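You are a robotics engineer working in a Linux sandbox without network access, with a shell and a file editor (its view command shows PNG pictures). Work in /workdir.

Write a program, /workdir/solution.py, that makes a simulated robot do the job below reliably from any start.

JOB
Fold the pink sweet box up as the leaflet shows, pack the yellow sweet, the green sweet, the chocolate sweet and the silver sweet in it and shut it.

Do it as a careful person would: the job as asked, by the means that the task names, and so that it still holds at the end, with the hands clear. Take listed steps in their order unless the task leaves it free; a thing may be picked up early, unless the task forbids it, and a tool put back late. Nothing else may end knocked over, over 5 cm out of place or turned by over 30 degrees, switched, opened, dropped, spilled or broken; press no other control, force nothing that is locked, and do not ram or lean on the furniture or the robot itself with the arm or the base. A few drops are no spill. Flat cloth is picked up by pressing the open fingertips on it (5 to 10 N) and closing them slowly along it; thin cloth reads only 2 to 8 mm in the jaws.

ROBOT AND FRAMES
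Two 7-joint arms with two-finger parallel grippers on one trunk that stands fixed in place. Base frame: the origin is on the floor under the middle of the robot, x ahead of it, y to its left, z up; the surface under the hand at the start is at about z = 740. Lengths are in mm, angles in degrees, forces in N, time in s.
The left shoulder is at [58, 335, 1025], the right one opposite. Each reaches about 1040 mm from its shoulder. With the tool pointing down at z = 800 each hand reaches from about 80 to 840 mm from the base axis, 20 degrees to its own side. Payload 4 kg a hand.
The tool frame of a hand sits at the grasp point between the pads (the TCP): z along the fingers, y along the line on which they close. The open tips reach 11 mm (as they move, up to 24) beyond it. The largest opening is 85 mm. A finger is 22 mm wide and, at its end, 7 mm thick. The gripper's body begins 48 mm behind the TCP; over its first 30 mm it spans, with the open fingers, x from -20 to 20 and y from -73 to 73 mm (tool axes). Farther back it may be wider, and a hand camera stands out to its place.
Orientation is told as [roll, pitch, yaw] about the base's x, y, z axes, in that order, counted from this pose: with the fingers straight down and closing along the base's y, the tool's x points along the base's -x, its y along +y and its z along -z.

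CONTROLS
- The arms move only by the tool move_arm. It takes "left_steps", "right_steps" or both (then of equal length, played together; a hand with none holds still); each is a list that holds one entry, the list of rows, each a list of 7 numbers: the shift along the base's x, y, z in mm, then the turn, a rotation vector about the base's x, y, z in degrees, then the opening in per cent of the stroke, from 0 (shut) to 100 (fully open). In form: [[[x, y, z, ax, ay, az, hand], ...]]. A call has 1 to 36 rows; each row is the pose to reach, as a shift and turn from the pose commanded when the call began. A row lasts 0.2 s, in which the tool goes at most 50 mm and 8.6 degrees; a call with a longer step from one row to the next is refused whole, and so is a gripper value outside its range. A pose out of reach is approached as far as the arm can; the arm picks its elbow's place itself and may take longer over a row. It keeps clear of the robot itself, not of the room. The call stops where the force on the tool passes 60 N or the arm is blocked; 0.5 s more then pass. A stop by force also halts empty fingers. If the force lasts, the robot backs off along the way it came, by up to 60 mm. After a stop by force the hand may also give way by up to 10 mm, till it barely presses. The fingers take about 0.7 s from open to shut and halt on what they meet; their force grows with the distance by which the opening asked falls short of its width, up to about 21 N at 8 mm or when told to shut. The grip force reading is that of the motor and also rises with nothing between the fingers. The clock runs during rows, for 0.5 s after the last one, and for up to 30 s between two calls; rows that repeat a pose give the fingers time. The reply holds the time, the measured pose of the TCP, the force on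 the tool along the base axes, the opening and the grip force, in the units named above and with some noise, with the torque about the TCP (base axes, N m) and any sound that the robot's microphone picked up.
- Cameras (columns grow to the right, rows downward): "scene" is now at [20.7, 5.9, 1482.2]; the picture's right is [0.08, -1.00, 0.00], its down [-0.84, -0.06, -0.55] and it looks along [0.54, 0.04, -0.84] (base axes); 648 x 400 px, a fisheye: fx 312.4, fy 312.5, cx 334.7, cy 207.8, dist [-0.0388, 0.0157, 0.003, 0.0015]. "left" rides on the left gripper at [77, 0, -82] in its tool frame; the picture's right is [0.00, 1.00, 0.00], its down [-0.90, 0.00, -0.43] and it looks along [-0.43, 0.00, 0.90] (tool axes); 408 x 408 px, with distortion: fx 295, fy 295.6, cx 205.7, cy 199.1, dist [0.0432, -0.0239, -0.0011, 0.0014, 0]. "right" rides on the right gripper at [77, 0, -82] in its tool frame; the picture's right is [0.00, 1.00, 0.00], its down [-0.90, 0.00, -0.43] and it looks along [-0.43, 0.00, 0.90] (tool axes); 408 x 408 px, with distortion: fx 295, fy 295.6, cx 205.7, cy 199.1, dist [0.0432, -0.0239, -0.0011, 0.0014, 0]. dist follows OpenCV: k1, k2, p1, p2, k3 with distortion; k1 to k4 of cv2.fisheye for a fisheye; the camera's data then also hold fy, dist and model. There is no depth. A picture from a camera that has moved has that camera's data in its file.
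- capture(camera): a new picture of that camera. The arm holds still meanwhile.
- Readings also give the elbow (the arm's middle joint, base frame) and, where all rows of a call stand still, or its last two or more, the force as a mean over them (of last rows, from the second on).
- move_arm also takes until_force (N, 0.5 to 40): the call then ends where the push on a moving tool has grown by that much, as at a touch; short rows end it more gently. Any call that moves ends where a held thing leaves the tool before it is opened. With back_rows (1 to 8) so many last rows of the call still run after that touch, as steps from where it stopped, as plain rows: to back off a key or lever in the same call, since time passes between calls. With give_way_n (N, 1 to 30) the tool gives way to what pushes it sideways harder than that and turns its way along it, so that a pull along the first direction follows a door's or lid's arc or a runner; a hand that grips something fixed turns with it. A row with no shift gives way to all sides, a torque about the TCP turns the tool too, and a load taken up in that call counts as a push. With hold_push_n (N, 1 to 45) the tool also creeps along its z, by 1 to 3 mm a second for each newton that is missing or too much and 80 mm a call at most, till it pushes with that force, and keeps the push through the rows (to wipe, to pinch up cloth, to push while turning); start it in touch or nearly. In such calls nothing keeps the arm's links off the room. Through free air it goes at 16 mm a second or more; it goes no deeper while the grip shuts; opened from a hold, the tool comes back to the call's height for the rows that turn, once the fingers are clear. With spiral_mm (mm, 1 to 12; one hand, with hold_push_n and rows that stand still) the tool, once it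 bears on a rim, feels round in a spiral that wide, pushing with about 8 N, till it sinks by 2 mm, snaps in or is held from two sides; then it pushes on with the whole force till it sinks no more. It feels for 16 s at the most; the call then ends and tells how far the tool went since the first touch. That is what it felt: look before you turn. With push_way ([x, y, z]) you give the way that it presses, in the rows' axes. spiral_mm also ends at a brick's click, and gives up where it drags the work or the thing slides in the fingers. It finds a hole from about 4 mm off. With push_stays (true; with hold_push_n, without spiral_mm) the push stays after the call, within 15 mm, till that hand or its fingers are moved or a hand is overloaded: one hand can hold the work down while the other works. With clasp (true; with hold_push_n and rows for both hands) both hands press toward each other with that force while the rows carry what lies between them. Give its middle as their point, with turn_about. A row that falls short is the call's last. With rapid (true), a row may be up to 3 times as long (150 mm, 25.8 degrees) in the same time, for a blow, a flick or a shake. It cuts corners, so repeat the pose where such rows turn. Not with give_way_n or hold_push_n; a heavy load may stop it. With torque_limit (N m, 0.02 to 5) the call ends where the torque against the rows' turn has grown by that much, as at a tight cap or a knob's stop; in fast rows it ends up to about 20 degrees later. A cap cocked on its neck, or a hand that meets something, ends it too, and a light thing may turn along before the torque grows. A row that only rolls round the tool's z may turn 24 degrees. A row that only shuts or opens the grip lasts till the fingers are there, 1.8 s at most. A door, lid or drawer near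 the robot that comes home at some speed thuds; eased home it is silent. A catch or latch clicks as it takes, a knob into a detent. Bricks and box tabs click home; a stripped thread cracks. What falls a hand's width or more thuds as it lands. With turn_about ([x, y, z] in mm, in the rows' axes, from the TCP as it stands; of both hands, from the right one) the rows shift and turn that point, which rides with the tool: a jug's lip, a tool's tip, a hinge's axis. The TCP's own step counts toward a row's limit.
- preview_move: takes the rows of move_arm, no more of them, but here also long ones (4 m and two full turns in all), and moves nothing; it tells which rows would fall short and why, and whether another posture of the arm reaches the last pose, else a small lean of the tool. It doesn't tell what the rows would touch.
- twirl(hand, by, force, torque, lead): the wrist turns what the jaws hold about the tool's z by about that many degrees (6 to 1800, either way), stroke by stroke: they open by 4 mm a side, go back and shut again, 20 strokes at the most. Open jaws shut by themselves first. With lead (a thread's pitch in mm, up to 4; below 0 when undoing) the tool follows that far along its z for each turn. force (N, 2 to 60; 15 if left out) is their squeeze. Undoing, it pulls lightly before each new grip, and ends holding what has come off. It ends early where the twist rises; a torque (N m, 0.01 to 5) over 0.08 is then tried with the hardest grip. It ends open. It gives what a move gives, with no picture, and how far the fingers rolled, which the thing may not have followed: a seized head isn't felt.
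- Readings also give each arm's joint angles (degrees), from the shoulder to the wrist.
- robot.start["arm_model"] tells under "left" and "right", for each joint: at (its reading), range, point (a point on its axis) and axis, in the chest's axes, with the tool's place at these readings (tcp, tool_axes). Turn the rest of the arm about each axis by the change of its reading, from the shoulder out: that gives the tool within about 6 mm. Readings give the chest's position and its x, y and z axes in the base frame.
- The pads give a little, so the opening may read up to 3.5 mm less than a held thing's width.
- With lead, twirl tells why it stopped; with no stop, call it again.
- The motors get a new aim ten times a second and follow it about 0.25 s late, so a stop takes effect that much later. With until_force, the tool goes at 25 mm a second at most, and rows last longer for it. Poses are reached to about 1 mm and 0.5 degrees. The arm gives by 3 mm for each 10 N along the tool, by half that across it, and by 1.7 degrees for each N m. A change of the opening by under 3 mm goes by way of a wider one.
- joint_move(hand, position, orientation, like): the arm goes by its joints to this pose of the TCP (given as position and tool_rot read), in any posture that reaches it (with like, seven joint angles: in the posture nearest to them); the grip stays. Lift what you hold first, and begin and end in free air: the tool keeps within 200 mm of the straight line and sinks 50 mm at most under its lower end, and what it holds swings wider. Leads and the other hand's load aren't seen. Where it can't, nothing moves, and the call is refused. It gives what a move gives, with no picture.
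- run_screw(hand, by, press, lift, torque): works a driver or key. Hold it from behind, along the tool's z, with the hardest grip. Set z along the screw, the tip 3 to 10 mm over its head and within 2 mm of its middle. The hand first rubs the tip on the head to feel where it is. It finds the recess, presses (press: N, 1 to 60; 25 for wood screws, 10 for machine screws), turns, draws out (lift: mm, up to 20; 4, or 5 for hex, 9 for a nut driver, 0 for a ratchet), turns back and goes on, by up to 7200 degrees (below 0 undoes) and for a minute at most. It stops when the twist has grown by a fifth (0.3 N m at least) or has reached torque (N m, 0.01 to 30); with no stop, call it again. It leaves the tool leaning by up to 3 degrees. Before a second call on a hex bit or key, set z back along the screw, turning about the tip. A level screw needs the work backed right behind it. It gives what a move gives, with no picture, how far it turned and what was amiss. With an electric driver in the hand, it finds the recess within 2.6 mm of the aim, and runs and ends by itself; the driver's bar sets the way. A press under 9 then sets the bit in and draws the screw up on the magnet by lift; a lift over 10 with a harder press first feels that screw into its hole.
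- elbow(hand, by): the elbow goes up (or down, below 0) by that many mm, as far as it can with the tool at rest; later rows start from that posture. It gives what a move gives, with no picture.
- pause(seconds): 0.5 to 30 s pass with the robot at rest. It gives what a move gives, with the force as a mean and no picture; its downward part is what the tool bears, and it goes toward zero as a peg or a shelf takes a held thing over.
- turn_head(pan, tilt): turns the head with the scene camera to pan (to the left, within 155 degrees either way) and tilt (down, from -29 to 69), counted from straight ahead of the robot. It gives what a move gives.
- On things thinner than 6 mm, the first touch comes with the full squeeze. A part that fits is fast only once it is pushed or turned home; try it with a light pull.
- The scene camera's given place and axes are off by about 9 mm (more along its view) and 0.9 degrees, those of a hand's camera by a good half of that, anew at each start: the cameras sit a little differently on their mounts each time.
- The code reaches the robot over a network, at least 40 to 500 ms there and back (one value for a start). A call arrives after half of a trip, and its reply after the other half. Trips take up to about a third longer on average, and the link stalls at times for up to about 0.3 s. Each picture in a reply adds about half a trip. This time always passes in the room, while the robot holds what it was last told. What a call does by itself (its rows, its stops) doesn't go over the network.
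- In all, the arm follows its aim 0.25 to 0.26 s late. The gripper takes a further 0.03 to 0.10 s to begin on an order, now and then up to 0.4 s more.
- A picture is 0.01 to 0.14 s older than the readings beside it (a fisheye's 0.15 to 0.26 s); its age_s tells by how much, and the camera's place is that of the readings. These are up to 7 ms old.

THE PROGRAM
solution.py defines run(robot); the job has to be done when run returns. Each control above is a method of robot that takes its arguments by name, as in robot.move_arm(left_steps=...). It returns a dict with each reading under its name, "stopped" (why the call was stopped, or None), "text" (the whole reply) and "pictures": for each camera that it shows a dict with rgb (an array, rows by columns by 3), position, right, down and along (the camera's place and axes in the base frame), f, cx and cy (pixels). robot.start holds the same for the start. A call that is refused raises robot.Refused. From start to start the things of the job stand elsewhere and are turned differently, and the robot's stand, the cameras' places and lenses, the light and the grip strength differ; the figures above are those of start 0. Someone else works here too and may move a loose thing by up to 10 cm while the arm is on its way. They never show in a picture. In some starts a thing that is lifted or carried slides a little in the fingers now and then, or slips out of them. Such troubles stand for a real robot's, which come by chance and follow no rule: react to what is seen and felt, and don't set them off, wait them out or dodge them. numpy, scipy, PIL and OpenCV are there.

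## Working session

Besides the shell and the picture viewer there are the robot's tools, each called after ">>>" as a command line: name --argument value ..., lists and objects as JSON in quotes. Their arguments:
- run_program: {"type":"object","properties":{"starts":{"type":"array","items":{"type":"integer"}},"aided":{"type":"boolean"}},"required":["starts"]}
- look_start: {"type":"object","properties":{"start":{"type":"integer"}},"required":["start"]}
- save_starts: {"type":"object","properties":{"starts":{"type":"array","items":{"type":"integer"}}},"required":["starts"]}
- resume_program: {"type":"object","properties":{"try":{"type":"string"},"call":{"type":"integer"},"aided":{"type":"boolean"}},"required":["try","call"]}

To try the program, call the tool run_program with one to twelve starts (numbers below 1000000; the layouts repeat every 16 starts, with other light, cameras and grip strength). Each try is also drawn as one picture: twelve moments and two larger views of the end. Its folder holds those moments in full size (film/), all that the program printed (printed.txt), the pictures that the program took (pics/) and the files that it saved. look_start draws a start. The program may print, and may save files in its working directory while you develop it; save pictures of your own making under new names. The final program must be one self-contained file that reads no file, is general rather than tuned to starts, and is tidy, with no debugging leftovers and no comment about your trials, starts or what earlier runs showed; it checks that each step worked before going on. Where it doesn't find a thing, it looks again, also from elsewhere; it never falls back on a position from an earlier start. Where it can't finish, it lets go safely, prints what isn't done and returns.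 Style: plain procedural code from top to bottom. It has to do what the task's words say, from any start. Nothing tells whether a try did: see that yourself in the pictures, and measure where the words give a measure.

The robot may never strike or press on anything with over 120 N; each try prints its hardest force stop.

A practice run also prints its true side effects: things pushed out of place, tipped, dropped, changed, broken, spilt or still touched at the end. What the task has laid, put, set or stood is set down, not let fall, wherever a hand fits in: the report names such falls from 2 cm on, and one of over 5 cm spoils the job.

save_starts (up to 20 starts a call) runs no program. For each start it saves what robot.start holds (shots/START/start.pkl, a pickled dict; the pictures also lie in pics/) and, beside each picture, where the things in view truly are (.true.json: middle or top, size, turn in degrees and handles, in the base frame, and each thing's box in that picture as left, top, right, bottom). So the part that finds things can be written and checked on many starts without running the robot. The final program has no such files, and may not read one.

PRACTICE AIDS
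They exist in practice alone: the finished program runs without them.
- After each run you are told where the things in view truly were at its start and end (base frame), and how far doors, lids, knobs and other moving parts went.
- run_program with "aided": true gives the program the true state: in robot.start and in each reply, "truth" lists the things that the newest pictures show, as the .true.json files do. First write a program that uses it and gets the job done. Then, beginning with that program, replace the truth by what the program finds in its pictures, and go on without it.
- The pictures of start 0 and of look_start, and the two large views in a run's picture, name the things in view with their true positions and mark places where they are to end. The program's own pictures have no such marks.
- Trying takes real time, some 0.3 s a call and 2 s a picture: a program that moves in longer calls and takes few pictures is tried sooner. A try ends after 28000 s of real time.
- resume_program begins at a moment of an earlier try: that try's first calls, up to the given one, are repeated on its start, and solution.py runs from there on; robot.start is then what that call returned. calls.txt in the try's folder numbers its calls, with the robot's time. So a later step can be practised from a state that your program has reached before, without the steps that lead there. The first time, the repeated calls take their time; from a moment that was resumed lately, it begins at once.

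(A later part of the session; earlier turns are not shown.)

>>> run_program --starts '[13]' --aided true

```text
start 13: the program crashed; ended at 318 s after 128 calls; force stops 0; side effects: sweet box lid is still touched; picture: runs/036_start13/film.png
truly, at the start (base frame, mm): pink sweet box middle [472.0, -126.0, 741.0], turned -178.0 degrees; yellow sweet middle [540.0, 282.0, 753.0], turned -133.0 degrees; pink sweet box inside top [472.0, -127.0, 743.0], turned -178.0 degrees; green sweet middle [490.0, 228.0, 753.0], turned -133.0 degrees; chocolate sweet middle [594.0, 232.0, 753.0], turned -133.0 degrees; silver sweet middle [544.0, 178.0, 752.0], turned -133.0 degrees; pink sweet box left side middle [589.0, -121.0, 741.0], turned to 0.0 degrees (shut 90.0, open 0.0); pink sweet box left front ear middle [585.0, -19.0, 741.0], turned to -0.0 degrees (shut 90.0, open 0.0); pink sweet box front wall middle [468.0, -24.0, 741.0], turned to -0.0 degrees (shut 90.0, open 0.0); sweets tray middle [542.0, 230.0, 746.0], turned -133.0 degrees; pink sweet box left back ear middle [593.0, -223.0, 741.0], turned to 0.0 degrees (shut 90.0, open 0.0); pink sweet box back wall middle [476.0, -228.0, 741.0], turned to -0.0 degrees (shut 90.0, open 0.0); pink sweet box wall top middle [467.0, 5.0, 741.0], turned to -0.0 degrees (shut 90.0, open 0.0); pink sweet box inner wall middle [466.0, 34.0, 741.0], turned to -0.0 degrees (shut 90.0, open 0.0); sweet box leaflet middle [797.0, -125.0, 873.0], turned -102.0 degrees; pink sweet box right side middle [355.0, -130.0, 741.0], turned to 0.0 degrees (shut 90.0, open 0.0)
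truly, at the end (base frame, mm): pink sweet box middle [462.0, -118.0, 741.0], turned -177.0 degrees; yellow sweet middle [540.0, 282.0, 753.0], turned -133.0 degrees; pink sweet box inside top [462.0, -120.0, 743.0], turned -177.0 degrees; green sweet middle [490.0, 228.0, 753.0], turned -133.0 degrees; chocolate sweet middle [594.0, 232.0, 753.0], turned -133.0 degrees; silver sweet middle [544.0, 178.0, 752.0], turned -133.0 degrees; pink sweet box lid middle [474.0, -317.0, 741.0], turned to 0.0 degrees (shut 90.0, open 0.0); pink sweet box left lid wing middle [580.0, -314.0, 742.0], turned to 0.8 degrees (shut 90.0, open 0.0); pink sweet box back wall middle [468.0, -220.0, 741.0], turned to -0.0 degrees (shut 90.0, open 0.0); pink sweet box right lid wing middle [387.0, -325.0, 761.0], turned to 89.0 degrees (shut 90.0, open 0.0); pink sweet box right back ear middle [402.0, -200.0, 768.0], turned to 80.5 degrees (shut 90.0, open 0.0); pink sweet box lid flap middle [479.0, -409.0, 742.0], turned to 0.2 degrees (shut 90.0, open 0.0); pink sweet box left side middle [554.0, -112.0, 767.0], turned to 87.4 degrees (shut 90.0, open 0.0); pink sweet box right side middle [369.0, -123.0, 767.0], turned to 87.4 degrees (shut 90.0, open 0.0); pink sweet box inner wall middle [457.0, -37.0, 793.0], turned to 48.6 degrees (shut 90.0, open 0.0); pink sweet box left front ear middle [521.0, -39.0, 768.0], turned to 85.2 degrees (shut 90.0, open 0.0)
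truly, parts that move: pink sweet box left side turns from 90 (shut) to 0 (open) degrees: 0 at the start, 0 to 161.2 on the way, 87.4 at the end; pink sweet box left front ear turns from 90 (shut) to 0 (open) degrees: -0 at the start, -78.7 to 149.3 on the way, 85.2 at the end; pink sweet box front wall turns from 90 (shut) to 0 (open) degrees: -0 at the start, -0 to 90.5 on the way, 89 at the end; pink sweet box left back ear turns from 90 (shut) to 0 (open) degrees: 0 at the start, -78.7 to 151.2 on the way, 79.4 at the end; pink sweet box back wall turns from 90 (shut) to 0 (open) degrees: -0 at the start, -0.1 to 0.9 on the way, -0 at the end; pink sweet box wall top turns from 90 (shut) to 0 (open) degrees: -0 at the start, -0 to 155 on the way, 74.3 at the end; pink sweet box inner wall turns from 90 (shut) to 0 (open) degrees: -0 at the start, -0 to 100.6 on the way, 48.6 at the end; pink sweet box right side turns from 90 (shut) to 0 (open) degrees: 0 at the start, 0 to 160.9 on the way, 87.4 at the end
 1.6 -172.8    6. ] F [-0.4  2.1 35. ] | lbe=80 rbe=81 | box 463 -121 -176 t0
  edge at 42.2 of 42.5 z 0.1 N 8.4 Fz 0.6
  base -1.5 [ -87.5 -215. ]
  lift r tip [-118.9 -213.6   26.6] F [ 0.4 -0.6  0.3] | lbe=80 rbe=81 rlw=2 | box 463 -121 -176 t0
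LIFT FAILED (-87.5, -215) lbe=80 rbe=81 rlw=2
  edge at 42.2 of 42.5 z 0.3 N 7.0 Fz 0.6
  base -1.4 [ -87.5 -215. ]
  lift r tip [-119.4 -214.5   26.2] F [0. 0. 0.] | lbe=80 rbe=81 rlw=3 | box 463 -121 -176 t0
LIFT FAILED (-87.5, -215) lbe=80 rbe=81 rlw=3
  edge at 42.2 of 42.5 z 0.2 N 8.3 Fz 0.5
  base -2.4 [ -87.5 -215. ]
  lift r tip [-125.7 -213.8   25.3] F [-9.1  2.7  1.4] | lbe=80 rbe=81 rlw=42 | box 463 -121 -176 t0
   ! ['stopped in row 25 (left hand): the arm was blocked; the commanded pose is now the measured one']
  110 r tip [ -83.3 -214.6   31.8] F [-0.4  0.3  0.5] | lbe=79 rbe=81 rlw=97 | box 467 -119 -174 t0
PASS 2 FAILED (-87.5, -215) lbe=79 rbe=81 rlw=97
  110 r tip [ -79.3 -214.8   38.2] F [-3.  0. 17.] | lbe=79 rbe=81 rlw=88 | box 468 -119 -173 t0
  folded r tip [ -56.6 -215.4    6.4] F [ 1.6 -1.   6.3] | lbe=79 rbe=81 rlw=166 | box 468 -119 -173 t0
  free r tip [-111.4 -216.1   70.6] F [-1.   0.7  0.5] | lbe=79 rbe=81 rlw=89 | box 468 -119 -173 t0
  edge at 34.7 of 42.5 z 0.0 N 4.9 Fz 3.3
  base -1.8 [  87.5 -215. ]
  lift r tip [ 111.6 -215.1   23.8] F [-0.2 -0.1 -0.2] | lbe=79 rbe=81 rlw=89 | box 463 -118 -175 t0
LIFT FAILED (87.5, -215) lbe=79 rbe=81 rlw=89
  edge at 28.8 of 42.5 z 0.0 N 2.8 Fz 4.2
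  base 0.3 [  87.5 -215. ]
  lift r tip [ 108.3 -215.3   23.5] F [ 0.1 -0.7  0. ] | lbe=79 rbe=81 rlw=89 | box 462 -118 -176 t0
LIFT FAILED (87.5, -215) lbe=79 rbe=81 rlw=89
  edge at 28.6 of 42.5 z -0.1 N 1.8 Fz 4.3
  base -0.5 [  87.5 -215. ]
  lift r tip [ 107.4 -215.7   23.1] F [ 0.3  0.2 -0.1] | lbe=79 rbe=81 rlw=89 | box 462 -118 -177 t0
LIFT FAILED (87.5, -215) lbe=79 rbe=81 rlw=89
Traceback (most recent call last):
  File "solution.py", line 233, in run
    crease('right',(87.5,-215),(1,0),42.5,-90,160,8)
    ~~~~~~^^^^^^^^^^^^^^^^^^^^^^^^^^^^^^^^^^^^^^^^^^
  File "solution.py", line 179, in crease
    go(**{h:[Q(L+8,3),Q(L+8,2),C(8),C(8),C(8)]+[C(a) for a in range(14,111,6)]},hold=2,step=15); show('  110',h)
             ~^^^^^^^
TypeError: 'NoneType' object is not callable
```

```bash
cd /workdir; head -24 runs/036_start13/printed.txt | cut -c1-200
```

```text
  base 2.2 [-91.5 -20. ]
  base -3.4 [ 91.5 -20. ]
front done  | fw=89 iw=97 lbe=80 lfe=90 ls=89 rbe=81 rfe=90 rs=89 wt=74 | box 463 -121 -176 t0
hold l tip [   1.6 -172.8    6. ] F [-0.4  2.1 35. ] | lbe=80 rbe=81 | box 463 -121 -176 t0
  edge at 42.2 of 42.5 z 0.1 N 8.4 Fz 0.6
  base -1.5 [ -87.5 -215. ]
  lift r tip [-118.9 -213.6   26.6] F [ 0.4 -0.6  0.3] | lbe=80 rbe=81 rlw=2 | box 463 -121 -176 t0
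LIFT FAILED (-87.5, -215) lbe=80 rbe=81 rlw=2
  edge at 42.2 of 42.5 z 0.3 N 7.0 Fz 0.6
  base -1.4 [ -87.5 -215. ]
  lift r tip [-119.4 -214.5   26.2] F [0. 0. 0.] | lbe=80 rbe=81 rlw=3 | box 463 -121 -176 t0
LIFT FAILED (-87.5, -215) lbe=80 rbe=81 rlw=3
  edge at 42.2 of 42.5 z 0.2 N 8.3 Fz 0.5
  base -2.4 [ -87.5 -215. ]
  lift r tip [-125.7 -213.8   25.3] F [-9.1  2.7  1.4] | lbe=80 rbe=81 rlw=42 | box 463 -121 -176 t0
   ! ['stopped in row 25 (left hand): the arm was blocked; the commanded pose is now the measured one']
  110 r tip [ -83.3 -214.6   31.8] F [-0.4  0.3  0.5] | lbe=79 rbe=81 rlw=97 | box 467 -119 -174 t0
PASS 2 FAILED (-87.5, -215) lbe=79 rbe=81 rlw=97
  110 r tip [ -79.3 -214.8   38.2] F [-3.  0. 17.] | lbe=79 rbe=81 rlw=88 | box 468 -119 -173 t0
  folded r tip [ -56.6 -215.4    6.4] F [ 1.6 -1.   6.3] | lbe=79 rbe=81 rlw=166 | box 468 -119 -173 t0
  free r tip [-111.4 -216.1   70.6] F [-1.   0.7  0.5] | lbe=79 rbe=81 rlw=89 | box 468 -119 -173 t0
  edge at 34.7 of 42.5 z 0.0 N 4.9 Fz 3.3
  base -1.8 [  87.5 -215. ]
  lift r tip [ 111.6 -215.1   23.8] F [-0.2 -0.1 -0.2] | lbe=79 rbe=81 rlw=89 | box 463 -118 -175 t0
```

View /workdir/runs/036_start13/film/10_282s.png

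```text
The path /workdir/runs/036_start13/film/10_282s.png does not exist. Please provide a valid path.
```

```bash
cd /workdir; ls runs/036_start13/film runs/036_start13/pics/*.png
```

```text
runs/036_start13/pics/000_left.png
runs/036_start13/pics/000_right.png
runs/036_start13/pics/000_scene.png
runs/036_start13/pics/006_scene.png
runs/036_start13/pics/041_scene.png
runs/036_start13/pics/042_left.png
runs/036_start13/pics/103_scene.png
runs/036_start13/pics/104_right.png

runs/036_start13/film:
00_0s.png
01_18s.png
02_42s.png
03_70s.png
04_82s.png
05_105s.png
06_133s.png
07_160s.png
08_188s.png
09_232s.png
10_276s.png
11_318s.png
```

```bash
cd /workdir; ls; echo ------; cat dev/lib0.py
```

```text
dev
pics
runs
shots
solution.py
start0
tmp
------
import numpy as np, cv2
np.set_printoptions(suppress=True)
from scipy.spatial.transform import Rotation as Rot
R0=np.diag([-1.,1,-1]); HANDS=('left','right'); TABLE=740.
S={}
def rpy(r,p,y): return Rot.from_euler('xyz',[r,p,y],degrees=True).as_matrix()@R0
def to_rpy(R): return [float(a) for a in Rot.from_matrix(R@R0).as_euler('xyz',degrees=True)]
def rv(v): return Rot.from_rotvec(np.array(v,float),degrees=True).as_matrix()
def note(r):
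    S['r']={**S.get('r',{}),**r}
    if 'truth' in r:
        t=r['truth']; t=t['things'] if isinstance(t,dict) else t
        S['seen']=[x['name'] for x in t]
        for x in t: S['T'][x['name']]=x
    return r
def meas(h): r=S['r']; return np.array(r[h+'_position'],float),rpy(*r[h+'_tool_rot'])
def sync(h): S[h][0],S[h][1]=meas(h)
def init(robot):
    S['robot']=robot; S['T']={}; note(robot.start)
    for h in HANDS: S[h]=[*meas(h),min(100,robot.start[h+'_gripper_width']/.85)]
def setbox(x,y,yaw): S['o']=np.array([x,y,TABLE]); S['B']=rv([0,0,yaw])
def truebox():
    b=S['T']['pink sweet box']; setbox(b['centre'][0],b['centre'][1],b['yaw']+180)
def tiplen(g): return 24.-13*(g/100.)**2
def pose(u,v,z,cam,lu=0,lv=0,g=0):
    """tip middle at (u,v,z) box frame; cam = direction of the camera (deg from +u); body leans lu toward +u, lv toward +v"""
    R=S['B']@rv([-lv,lu,0])@rpy(0,0,cam+180)
    return [S['o']+S['B']@np.array([u,v,z],float)-R[:,2]*tiplen(g),R,g]
def tip(h):
    p,R=meas(h); return S['B'].T@(p+R[:,2]*tiplen(S[h][2])-S['o'])
def force(h): return S['B'].T@np.array(S['r'][h+'_wrist_force'])
def go(left=None,right=None,step=45,hold=0,**kw):
    W={h:w for h,w in(('left',left),('right',right)) if w is not None}
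    for h in S.get('keep',()): W.setdefault(h,list(S[h]))
    W={h:([w] if isinstance(w[0],np.ndarray) else w) for h,w in W.items()}
    n=max(len(w) for w in W.values()); seq={h:[] for h in W}; prev={h:list(S[h]) for h in W}
    for i in range(n):
        nx={h:W[h][min(i,len(W[h])-1)] for h in W}
        d={h:Rot.from_matrix(nx[h][1]@prev[h][1].T).as_rotvec(degrees=True) for h in W}
        k=int(max(max(1,np.ceil(np.linalg.norm(nx[h][0]-prev[h][0])/step),np.ceil(np.linalg.norm(d[h])/8)) for h in W))
        for h in W:
            for j in range(1,k+1): seq[h].append([prev[h][0]+(nx[h][0]-prev[h][0])*j/k,rv(d[h]*j/k)@prev[h][1],nx[h][2]])
        prev=nx
    for h in W: seq[h]+=[seq[h][-1]]*hold
    N=len(seq[h]); i=0
    while i<N:
        m=min(20,N-i) if any(Rot.from_matrix(q[1]@S[h][1].T).magnitude()>2.9 for h in W for q in seq[h][i:i+36]) else min(36,N-i)
        a={h+'_steps':[[[float(x) for x in(*(q[0]-S[h][0]),*Rot.from_matrix(q[1]@S[h][1].T).as_rotvec(degrees=True),q[2])] for q in seq[h][i:i+m]]] for h in W}
        r=note(S['robot'].move_arm(**a,**kw)); i+=m
        for h in W: S[h]=list(seq[h][i-1])
        extra=[l for l in r['text'].split('\n') if not l.startswith(('time_s','left_','right_','chest','head','left joints','right joints'))]
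        extra=[l for l in extra if 'as much as was asked' not in l and 'stops so far' not in l]
        if extra: print('   !',extra)
        if r['stopped']:
            for h in W: sync(h)
            break
    return r
def jm(h,q,like=None):
    r=note(S['robot'].joint_move(hand=h,position=[float(x) for x in q[0]],orientation=to_rpy(q[1]),**({'like':like} if like else {})))
    S[h][0],S[h][1]=q[0],q[1]
def snap(*cams):
    for c in cams or('scene',): r=note(S['robot'].capture(camera=c))
    return r
def angles():
    return ' '.join(f"{''.join(w[0] for w in n[15:].split())}={t['now']:.0f}" for n,t in sorted(S['T'].items()) if 'now' in t and not any(k in n for k in S.get('skip',())) and n in S['seen'] and abs(t['now'])>1.5)
def show(tag,*hs):
    if S.get('quiet'): return
    b=S['T'].get('pink sweet box')
    print(tag,' | '.join(f"{h[0]} tip {np.round(tip(h),1)} F {np.round(force(h),1)}" for h in hs),'|',angles(),'| box',b and '%d %d %d t%d'%(*b['centre'][:2],b['yaw'],b['tilt']))

def shift(h,du=0,dv=0,dz=0,g=None): return [S[h][0]+S['B']@np.array([du,dv,dz],float),S[h][1],S[h][2] if g is None else g]
def press(h,depth=5,reach=25):
    go(**{h:shift(h,dz=-reach)},until_force=4,step=4)
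    if depth is not None: go(**{h:shift(h,dz=-depth)},hold=2)
def cs(a): return np.cos(np.radians(a)),np.sin(np.radians(a))
def ang(n): return S['T']['pink sweet box '+n]['now']
def unclamp(h,dz=90):
    S['keep']=[]; go(**{h:shift(h,dz=15)},step=8); go(**{h:shift(h,dz=dz-15)})
def ear(h,su,sv,cam,end,z=15):
    def Q(a):
        c,s=cs(a); r=40
        n=np.array([su*c,sv*s]); t=np.array([-su*s,sv*c]); p=np.array([su*92,sv*73.2])+r*t+n*(abs(n[0])*10+abs(n[1])*11)
        return p
    p=Q(-60)+[su*5,-sv*8]
    go(**{h:[pose(*p,80,cam),pose(*p,z,cam)]},step=30)
    go(**{h:[pose(*Q(a),z,cam) for a in list(np.arange(-50,end,12))+[end]]},hold=2); show('  ear',h)
    go(**{h:[pose(*Q(a),z,cam) for a in np.arange(end,60,-15)]+[pose(*Q(55),z,cam),pose(*Q(55),85,cam)]}); show('  free',h)
def jac(h,point):
    m=S['robot'].start['arm_model'][h] if 'arm_model' in S['robot'].start else MODEL[h]
    r=S['r']; A=np.array(r['chest axes']).T; R=np.eye(3); t=np.zeros(3); J=[]
    for p,a,q0,q in zip(m['point'],m['axis'],m['at'],r[h+'_joint angles']):
        p=R@p+t; a=R@a; Q=rv(a*(q-q0)); R=Q@R; t=Q@(t-p)+p
        p=A@p+r['chest position']; a=A@a; J.append([*np.cross(a,point-p),*a])
    return np.array(J).T
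MODEL={'left': {'point': [[60.0, 330.0, -128.4], [61.9, 335.0, 0.0], [143.6, 310.7, 192.4], [224.6, 274.4, 383.3], [412.8, 334.5, 316.7], [507.7, 367.9, 283.6], [507.8, 367.7, 116.2]], 'axis': [[0.0, 0.0, -1.0], [0.3568, 0.9342, 0.0], [0.3774, -0.1441, 0.9148], [-0.245, 0.9371, 0.2487], [0.8956, 0.317, -0.312], [-0.3336, 0.9427, 0.0001], [0.0002, 0.0002, -1.0]], 'at': [20.9, 23.83, 38.0, 89.6, -15.17, 71.81, -160.51]}, 'right': {'point': [[60.0, -330.0, -128.4], [60.6, -335.3, 0.0], [177.4, -328.4, 174.9], [290.1, -310.2, 351.8], [448.6, -179.8, 314.7], [530.7, -115.9, 294.9], [530.8, -115.8, 127.4]], 'axis': [[0.0, 0.0, 1.0], [-0.1132, 0.9936, 0.0], [-0.5519, -0.0629, -0.8315], [-0.5386, 0.7881, 0.2979], [-0.7767, -0.6015, 0.187], [-0.6123, 0.7906, -0.0004], [-0.0008, -0.0002, 1.0]], 'at': [6.5, 33.75, -32.43, 71.88, 17.68, 79.18, 142.21]}}

def comp(h):
    p,R=meas(h); J=jac(h,p)[:3]; z=R[:,2]
    return J@np.diag([1.1e-6]*4+[1.8e-6]*3)@J.T+.18*np.outer(z,z)+.12*np.eye(3)
def pushing(h,q,P): return [q[0]+comp(h)@S['B']@np.array(P,float),q[1],q[2]]
def clamp(h,n=35):
    S['keep']=[]
    go(**{h:shift(h,dz=-25)},until_force=4,step=4)
    go(**{h:pushing(h,S[h],[0,0,-n])},hold=2,step=3)
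    for i in range(3):
        e=force(h)-[0,0,n]
        if np.abs(e).max()<3.5: break
        go(**{h:pushing(h,S[h],e)},hold=3,step=6)
    S['keep']=[h]
def lift(h,*a,**k):
    for i in range(3):
        P=lift1(h,*a,**k)
        if np.linalg.norm(force(h))>1.8: return P
        print('lift failed',angles()); go(**{h:P(a[2]+8,30)})
def lift1(h,H,e,L,cam,w,top=45,N=10,T=4,path=None):
    H=np.array(H,float); e=np.array(e,float); e3=np.r_[e,0]; up=np.array([0,0,1.])
    P=lambda d,z:pose(*(H+e*(d+w)),z,cam)
    go(**{h:P(L+8,10)},step=25)
    d=L; load=np.array([N,0.])
    go(**{h:[pushing(h,P(L+8,0),-5*up),pushing(h,P(L+1,0),-5*up-3*e3),pushing(h,P(L,0),-N*e3-5*up),pushing(h,P(L,0),-N*e3-2*up)]},step=3,hold=3)
    for i in range(4):
        f=force(h); t=tip(h); d=(t[:2]-H)@e-w
        if not S.get('quiet'): print('  edge at %.1f of %.1f z %.1f N %.1f Fz %.1f'%(d,L,t[2],f@e3,f[2]))
        if f@e3>N-2 and f[2]<3.5: break
        go(**{h:pushing(h,S[h],-(N-f@e3)*e3+(f[2]-1.5)*up)},hold=3)
    base=S[h][0]-pushing(h,P(d,0),-N*e3)[0]; base[2]=0
    def A(a):
        c,s=cs(a); x,z=path(a) if path else(L*c,L*s); q=pushing(h,P(d-L+x,z),-N*(c*e3+s*up)+T*min(1,a/15)*(c*up-s*e3)); q[0]=q[0]+base; return q
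    zs=np.r_[1.5,3,5,7.5,np.arange(10,np.radians(top)*L,3.5)]
    go(**{h:[A(np.degrees(z/L)) for z in zs]},hold=2)
    show('  lifted',h)
    return lambda x,z:P(x+d-L,z)
def fold(h,H,e,L,cam,w,end,last=3.5,dwell=3):
    P=lift(h,H,e,L,cam,w); e3=np.r_[e,0]
    go(**{h:[P(L+8,L*.6),P(L+8,4),P(L+8,4),P(L-2,4),P(L-3,5)]},step=20)
    def Q(a,load=3.5):
        c,s=cs(a)
        if a<=90: return pushing(h,P(L*c,max(5,L*s-8)),-load*(e3+[0,0,-.8*c]))
        return pushing(h,P((L-11)*c,(L-11)*s+1),load*(c*np.array([0,0,1])-s*e3))
    go(**{h:[Q(a,3.5+(last-3.5)*max(0,a-135)/(end-135)) for a in list(np.arange(18,end,6))+[end]]},hold=dwell); show('  folded',h)
    go(**{h:[Q(a,0) for a in np.arange(end,70,-12)]+[P(30,L+25)]}); show('  free',h)
    return P,Q
```

```bash
cd /workdir; cat dev/seq2.py; echo -------; cat dev/e1.py; echo ------; cat tmp/m.py; cat tmp/viz.py
```

```text
UP=np.array([0,0,1.])
def plain(L): return lambda a,back=0:(L-back)*np.array(cs(a))
def hook(t,back=0):
    f=min(8,t/4)*np.clip((160-t)/60,0,1); iw=min(t/2,max(14,t-150))
    return 51.1*np.array(cs(f))-[51.1,0]+6.8*np.array(cs(f+t-iw))+(48.1-back)*np.array(cs(f+t))
def grab(h,H,e,L,cam,w,N):
    H=np.array(H,float); e=np.array(e,float); e3=np.r_[e,0]; up=UP
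    P=lambda d,z:pose(*(H+e*(d+w)),z,cam)
    go(**{h:P(L+8,10)},step=25)
    go(**{h:[pushing(h,P(L+8,0),-5*up),pushing(h,P(L+1,0),-5*up-3*e3),pushing(h,P(L,0),-N*e3-5*up),pushing(h,P(L,0),-N*e3-2*up)]},step=3,hold=3)
    for i in range(4):
        f=force(h); t=tip(h); d=(t[:2]-H)@e-w
        if f@e3>N-2 and f[2]<3.5: break
        go(**{h:pushing(h,S[h],-(N-f@e3)*e3+(f[2]-1.5)*up)},hold=3)
    if not S.get('quiet') or abs(d-L)>2.5: print('  edge at %.1f of %.1f z %.1f N %.1f Fz %.1f'%(d,L,t[2],f@e3,f[2]))
    base=S['B'].T@(S[h][0]-pushing(h,P(d,0),-N*e3)[0])@e3; S['base']=base
    if not S.get('quiet') or abs(base)>2: print('  base %.1f'%base,H)
    def Q(x,z,fx=0,fz=0): return pushing(h,P(x+d-L+base*min(1,abs(fx)/6),z),fx*e3+fz*up)
    return Q
def first(h,H,e,L,cam,w,top,shape,N=9):
    for i in range(3):
        Q=grab(h,H,e,L,cam,w,N)
        go(**{h:[Q(*shape(a),-N*cs(a)[0]-min(3,a/5)*cs(a)[1],-N*cs(a)[1]*.6+min(3,a/5)*cs(a)[0]) for a in np.r_[1.5,3.5,6:top+1:4]]},hold=2); show('  lift',h)
        ok=np.linalg.norm(force(h))>2
        if not ok: print('LIFT FAILED',H,angles())
        go(**{h:[Q(L-2,L*.6),Q(L+8,L*.4)]},step=15)
        if ok: return Q
def crease(h,H,e,L,cam,end,last,shape=None,dwell=5):
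    xf=abs(np.dot(cs(cam),e))>.5; w=11.8 if xf else 6.3; lap=13 if xf else 9
    shape=shape or plain(L)
    Q=first(h,H,e,L,cam,w,42 if xf else 38,shape)
    def C(a,load=3):
        c,s=cs(a)
        if a<=90: x,z=shape(a); return Q(x+1,max(2,z-lap),-load-7*c*c,1.5*c)
        x,z=shape(a,10); return Q(x+s,z+1-c,-load*s,load*c)
    for i in range(3):
        go(**{h:[Q(L+8,3),Q(L+8,2),C(8),C(8),C(8)]+[C(a) for a in range(14,111,6)]},hold=2,step=15); show('  110',h)
        if np.linalg.norm(force(h))>1.3: break
        print('PASS 2 FAILED',H,angles()); go(**{h:[Q(0,L+15),Q(L+10,L)]},step=20)
    go(**{h:[C(a,3+(last-3)*max(0,a-140)/max(1,end-140)) for a in list(range(117,end,7))+[end]]},hold=dwell); show('  folded',h)
    go(**{h:[C(a,0) for a in range(end,90,-14)]+[Q(14,L-8),Q(20,L+25)]}); show('  free',h)
def fork(v,z,w,lean,u=0):
    c,s=cs(lean); return pose(u,v-w/2*c,z+w/2*s,0,0,lean,g=min(100,max(0,w/.85)))
def front(h='left'):
    go(left=pose(0,200,60,90))
    crease(h,(0,127.6),(0,1),54.9,90,178,10,hook)
    first(h,(0,76.5),(0,1),52,90,11.8,50,plain(52)); go(left=pose(0,160,100,90))
    def Bp(f,lam=30):
        if f<90-lam: return np.array([77.5,1])+51.1*np.array(cs(f))-15*np.array(cs(lam))[::-1]
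        return np.array([77.5,1])+36*np.array(cs(f))
    b=Bp(20)
    go(left=[fork(b[0]+30,95,85,30),fork(b[0]+25,45,85,30),fork(b[0]+8,7,85,30)],step=25)
    go(left=[pushing(h,fork(*Bp(f),85,30),[0,-4,0]) for f in np.arange(20,91,5)],hold=1)
    def T(be):
        A=np.array([69.7,52])-np.interp(be,[0,40],[38,43])*np.array(cs(be))-np.array(cs(be))[::-1]*[1,-1]; lam=np.interp(be,[-20,0,60],[30,25,0]); w=(77.5-A[0])/cs(lam)[0]
        return pushing(h,fork(77.5,A[1]-w*cs(lam)[1],w-np.interp(be,[20,60],[0,2]),lam),[0,-2,-4*cs(be)[0]])
    go(left=[T(b) for b in np.r_[-20:66:5,68]],step=8,hold=1)
    for v,z in ((69,13),(71,17),(72,20),(72,23),(73,26)):
        go(left=pose(0,v,z,0),hold=3); show('shut %.1f'%(S['r']['left_gripper_width']),h)
        if S['r']['left_gripper_width']<15: break
    go(left=pose(0,73,16,0),hold=2)
    go(left=pose(0,73,16,0,g=40),hold=2); go(left=pose(0,73,100,0,g=40)); show('rel',h)
def part1(robot):
    init(robot); truebox(); S['quiet']=1
    robot.turn_head(pan=-15,tilt=52)
    jm('left',pose(0,200,250,90),like=[-30,30,-20,90,10,70,-90])
    jm('right',pose(0,-150,250,-90),like=[30,30,-20,90,10,70,-130])
    snap('scene')
    go(right=pose(-160,-20,80,-90),left=pose(0,20,80,90,0,30))
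    go(left=pose(0,20,18,90,0,30))
    clamp("left"); truebox()
    crease('right',(-91.5,-20),(-1,0),51,-90,162,24)
    go(right=[pose(-100,-60,90,-90),pose(160,-60,90,-90)]); truebox()
    crease('right',(91.5,-20),(1,0),51,-90,162,24)
    unclamp('left')
    go(left=pose(0,150,100,90),right=pose(0,-20,90,-90,0,-30)); go(right=pose(0,-20,18,-90,0,-30)); snap('scene','left')
    clamp("right"); truebox()
    ear('left',-1,1,90,150); ear('left',1,1,90,150); truebox()
    front()
    unclamp('right')
    go(right=pose(0,-150,100,-90),left=pose(0,20,100,90,0,30)); go(left=pose(0,20,18,90,0,30))
    clamp("left"); truebox()
    ear('right',-1,-1,-90,150); ear('right',1,-1,-90,150)
    unclamp('left'); go(right=pose(-160,-230,100,-90)); snap('scene','right'); S['quiet']=0; show('front done')
    S['skip']=['front','side','top','inner']
-------
def run(robot):
    part1(robot)
    go(left=[pose(0,-170,110,90,0,20),pose(0,-170,16,90,0,20)]); clamp('left'); truebox(); show('hold','left')
    crease('right',(-87.5,-215),(-1,0),42.5,-90,168,12)
    go(right=[pose(-100,-250,90,-90),pose(160,-250,90,-90)]); truebox()
    crease('right',(87.5,-215),(1,0),42.5,-90,160,8)
    go(right=[pose(100,-330,90,-90),pose(0,-340,50,-90)]); truebox()
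    crease('right',(0,-271.4),(0,-1),42.2,-90,175,14)
    unclamp('left'); go(left=pose(0,20,120,90,0,30),right=pose(0,-340,150,-90)); snap('scene','right'); show('end')
------
import sys,glob,cv2,numpy as np
# m.py RUN pattern [from] [to] [cols]: montage of pictures
run=glob.glob(f'/workdir/runs/{sys.argv[1]}_*')[0]; pat=sys.argv[2]
f=sorted(glob.glob(f'{run}/pics/*.png')); f=[x for x in f if any(p in x.split('/')[-1] for p in pat.split(','))]
a=int(sys.argv[3]) if len(sys.argv)>3 else 0; b=int(sys.argv[4]) if len(sys.argv)>4 else 999; cols=int(sys.argv[5]) if len(sys.argv)>5 else 3
f=f[a:b]; ims=[]
for x in f:
    i=cv2.imread(x)
    if 'scene' in x: i=cv2.resize(i[40:312,200:472],(408,408),interpolation=cv2.INTER_CUBIC)
    i=i.copy(); cv2.putText(i,x.split('/')[-1][:-4],(4,16),0,.55,(0,255,255),2); ims.append(i)
while len(ims)%cols: ims.append(ims[0]*0)
cv2.imwrite('/workdir/tmp/a.png',np.vstack([np.hstack(ims[i:i+cols]) for i in range(0,len(ims),cols)])); print(len(f))
import json,cv2,numpy as np
def load(path):
    c=json.load(open(path[:-4]+'.json')); c={k:(np.array(v,float) if isinstance(v,list) else v) for k,v in c.items()}
    c['rgb']=cv2.imread(path)[:,:,::-1].copy(); return c
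def project(c,P):
    d=np.asarray(P,float)-c['position']; x,y,z=d@c['right'],d@c['down'],d@c['along']; k=c['dist']
    if c['model']=='fisheye':
        r=np.hypot(x,y)+1e-9; t=np.arctan2(r,z); td=t*(1+k[0]*t**2+k[1]*t**4+k[2]*t**6+k[3]*t**8); a,b=x/r*td,y/r*td
    else:
        z=np.maximum(z,1e-3); x,y=x/z,y/z; r2=np.minimum(x*x+y*y,1.5); s=1+k[0]*r2+k[1]*r2**2+k[4]*r2**3
        a=x*s+2*k[2]*x*y+k[3]*(r2+2*x*x); b=y*s+k[2]*(r2+2*y*y)+2*k[3]*x*y
    return np.stack([c['f']*a+c['cx'],c['fy']*b+c['cy']],-1)
```

View /workdir/start0/pics/000_scene.png

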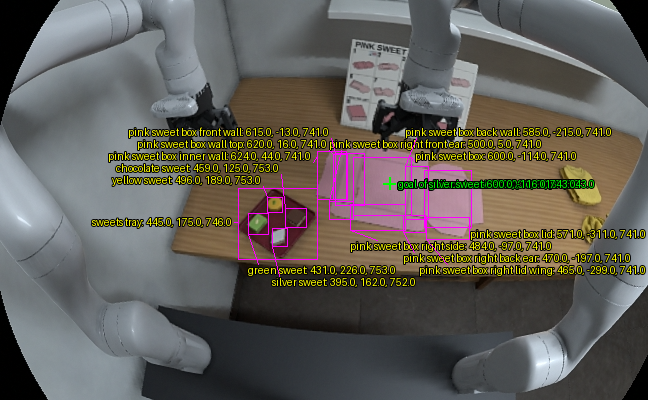

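```bash
cd /workdir; ls runs | tail -5; ls runs/036_start13 runs/036_start13/pics; cat runs/036_start13/printed.txt | tail -60; cat runs/034_start13/printed.txt | tail -40; ls dev; nproc; free -g
```

```text
032_start13
033_start13
034_start13
035_start13
036_start13
runs/036_start13:
calls.txt
film
film.png
pics
printed.txt
solution.py

runs/036_start13/pics:
000_left.json
000_left.png
000_right.json
000_right.png
000_scene.json
000_scene.png
006_scene.json
006_scene.png
041_scene.json
041_scene.png
042_left.json
042_left.png
103_scene.json
103_scene.png
104_right.json
104_right.png
  base 2.2 [-91.5 -20. ]
  base -3.4 [ 91.5 -20. ]
front done  | fw=89 iw=97 lbe=80 lfe=90 ls=89 rbe=81 rfe=90 rs=89 wt=74 | box 463 -121 -176 t0
hold l tip [   1.6 -172.8    6. ] F [-0.4  2.1 35. ] | lbe=80 rbe=81 | box 463 -121 -176 t0
  edge at 42.2 of 42.5 z 0.1 N 8.4 Fz 0.6
  base -1.5 [ -87.5 -215. ]
  lift r tip [-118.9 -213.6   26.6] F [ 0.4 -0.6  0.3] | lbe=80 rbe=81 rlw=2 | box 463 -121 -176 t0
LIFT FAILED (-87.5, -215) lbe=80 rbe=81 rlw=2
  edge at 42.2 of 42.5 z 0.3 N 7.0 Fz 0.6
  base -1.4 [ -87.5 -215. ]
  lift r tip [-119.4 -214.5   26.2] F [0. 0. 0.] | lbe=80 rbe=81 rlw=3 | box 463 -121 -176 t0
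LIFT FAILED (-87.5, -215) lbe=80 rbe=81 rlw=3
  edge at 42.2 of 42.5 z 0.2 N 8.3 Fz 0.5
  base -2.4 [ -87.5 -215. ]
  lift r tip [-125.7 -213.8   25.3] F [-9.1  2.7  1.4] | lbe=80 rbe=81 rlw=42 | box 463 -121 -176 t0
   ! ['stopped in row 25 (left hand): the arm was blocked; the commanded pose is now the measured one']
  110 r tip [ -83.3 -214.6   31.8] F [-0.4  0.3  0.5] | lbe=79 rbe=81 rlw=97 | box 467 -119 -174 t0
PASS 2 FAILED (-87.5, -215) lbe=79 rbe=81 rlw=97
  110 r tip [ -79.3 -214.8   38.2] F [-3.  0. 17.] | lbe=79 rbe=81 rlw=88 | box 468 -119 -173 t0
  folded r tip [ -56.6 -215.4    6.4] F [ 1.6 -1.   6.3] | lbe=79 rbe=81 rlw=166 | box 468 -119 -173 t0
  free r tip [-111.4 -216.1   70.6] F [-1.   0.7  0.5] | lbe=79 rbe=81 rlw=89 | box 468 -119 -173 t0
  edge at 34.7 of 42.5 z 0.0 N 4.9 Fz 3.3
  base -1.8 [  87.5 -215. ]
  lift r tip [ 111.6 -215.1   23.8] F [-0.2 -0.1 -0.2] | lbe=79 rbe=81 rlw=89 | box 463 -118 -175 t0
LIFT FAILED (87.5, -215) lbe=79 rbe=81 rlw=89
  edge at 28.8 of 42.5 z 0.0 N 2.8 Fz 4.2
  base 0.3 [  87.5 -215. ]
  lift r tip [ 108.3 -215.3   23.5] F [ 0.1 -0.7  0. ] | lbe=79 rbe=81 rlw=89 | box 462 -118 -176 t0
LIFT FAILED (87.5, -215) lbe=79 rbe=81 rlw=89
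  edge at 28.6 of 42.5 z -0.1 N 1.8 Fz 4.3
  base -0.5 [  87.5 -215. ]
  lift r tip [ 107.4 -215.7   23.1] F [ 0.3  0.2 -0.1] | lbe=79 rbe=81 rlw=89 | box 462 -118 -177 t0
LIFT FAILED (87.5, -215) lbe=79 rbe=81 rlw=89
Traceback (most recent call last):
  File "solution.py", line 233, in run
    crease('right',(87.5,-215),(1,0),42.5,-90,160,8)
    ~~~~~~^^^^^^^^^^^^^^^^^^^^^^^^^^^^^^^^^^^^^^^^^^
  File "solution.py", line 179, in crease
    go(**{h:[Q(L+8,3),Q(L+8,2),C(8),C(8),C(8)]+[C(a) for a in range(14,111,6)]},hold=2,step=15); show('  110',h)
             ~^^^^^^^
TypeError: 'NoneType' object is not callable
end l tip [ -0.  190.6 120.2] F [-0.5 -0.2 -0.2] | lfe=81 ls=85 rfe=80 rs=84 | box 468 -122 -177 t0
  edge at 106.5 of 106.0 z -0.1 N 6.9 Fz 1.9
  edge at 51.8 of 52.0 z 0.0 N 8.1 Fz 2.7
b60 w29.2 l tip [ 0.6 62.7 19.1] F [-0.6  3.   7.1] | fw=90 iw=49 lfe=90 ls=90 rfe=90 rs=90 wt=99 | box 468 -122 -177 t0
b68 w24.5 l tip [ 0.6 65.3 16.1] F [-1.   3.   5.9] | fw=90 iw=59 lfe=90 ls=90 rfe=90 rs=90 wt=98 | box 468 -122 -177 t0
shut 22.4 32N l tip [ 0.6 66.8 15.4] F [ 1.6 -2.3  0.3] | fw=89 iw=64 lfe=90 ls=90 rfe=90 rs=90 wt=96 | box 468 -122 -177 t0
shut 22.4 32N l tip [ 0.5 66.8 15.5] F [ 1.6 -3.8 -0.2] | fw=89 iw=65 lfe=90 ls=90 rfe=90 rs=90 wt=95 | box 468 -122 -177 t0
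shut 22.1 31N l tip [ 0.4 67.1 15.5] F [ 4.3 -5.5 -2.7] | fw=89 iw=66 lfe=90 ls=90 rfe=90 rs=90 wt=94 | box 468 -122 -177 t0
shut 21.4 30N l tip [-0.2 67.6 15.8] F [ 4.4 -7.6 -4.8] | fw=89 iw=68 lfe=90 ls=90 rfe=90 rs=90 wt=93 | box 468 -122 -177 t0
shut 13.9 23N l tip [-0.5 72.1 17.5] F [ 0.4 -2.8 -5.4] | fw=89 iw=100 lfe=90 ls=90 rfe=90 rs=90 wt=72 | box 467 -121 -177 t0
shut 9.3 32N l tip [-0.4 74.2 18. ] F [-1.5  1.8  0. ] | fw=90 iw=109 lfe=90 ls=90 rfe=90 rs=90 wt=71 | box 467 -121 -177 t0
shut 9.3 33N l tip [-0.3 74.2 17.9] F [-4.7  4.7  5.1] | fw=90 iw=109 lfe=90 ls=90 rfe=90 rs=90 wt=72 | box 467 -121 -177 t0
shut 9.3 33N l tip [-0.2 74.2 17.8] F [-6.4  6.1 10.3] | fw=90 iw=107 lfe=90 ls=90 rfe=90 rs=90 wt=73 | box 468 -121 -177 t0
   ! ['heard: click, click']
rel l tip [  1.4  72.6 101.3] F [0.6 0.5 0.8] | fw=90 iw=96 lfe=90 ls=90 rfe=90 rs=90 wt=84 | box 468 -121 -177 t0
e1.py
lib0.py
roll1.py
seq1.py
seq2.py
2
               total        used        free      shared  buff/cache   available
Mem:               3           0           3           0           0           3
Swap:              0           0           0
```

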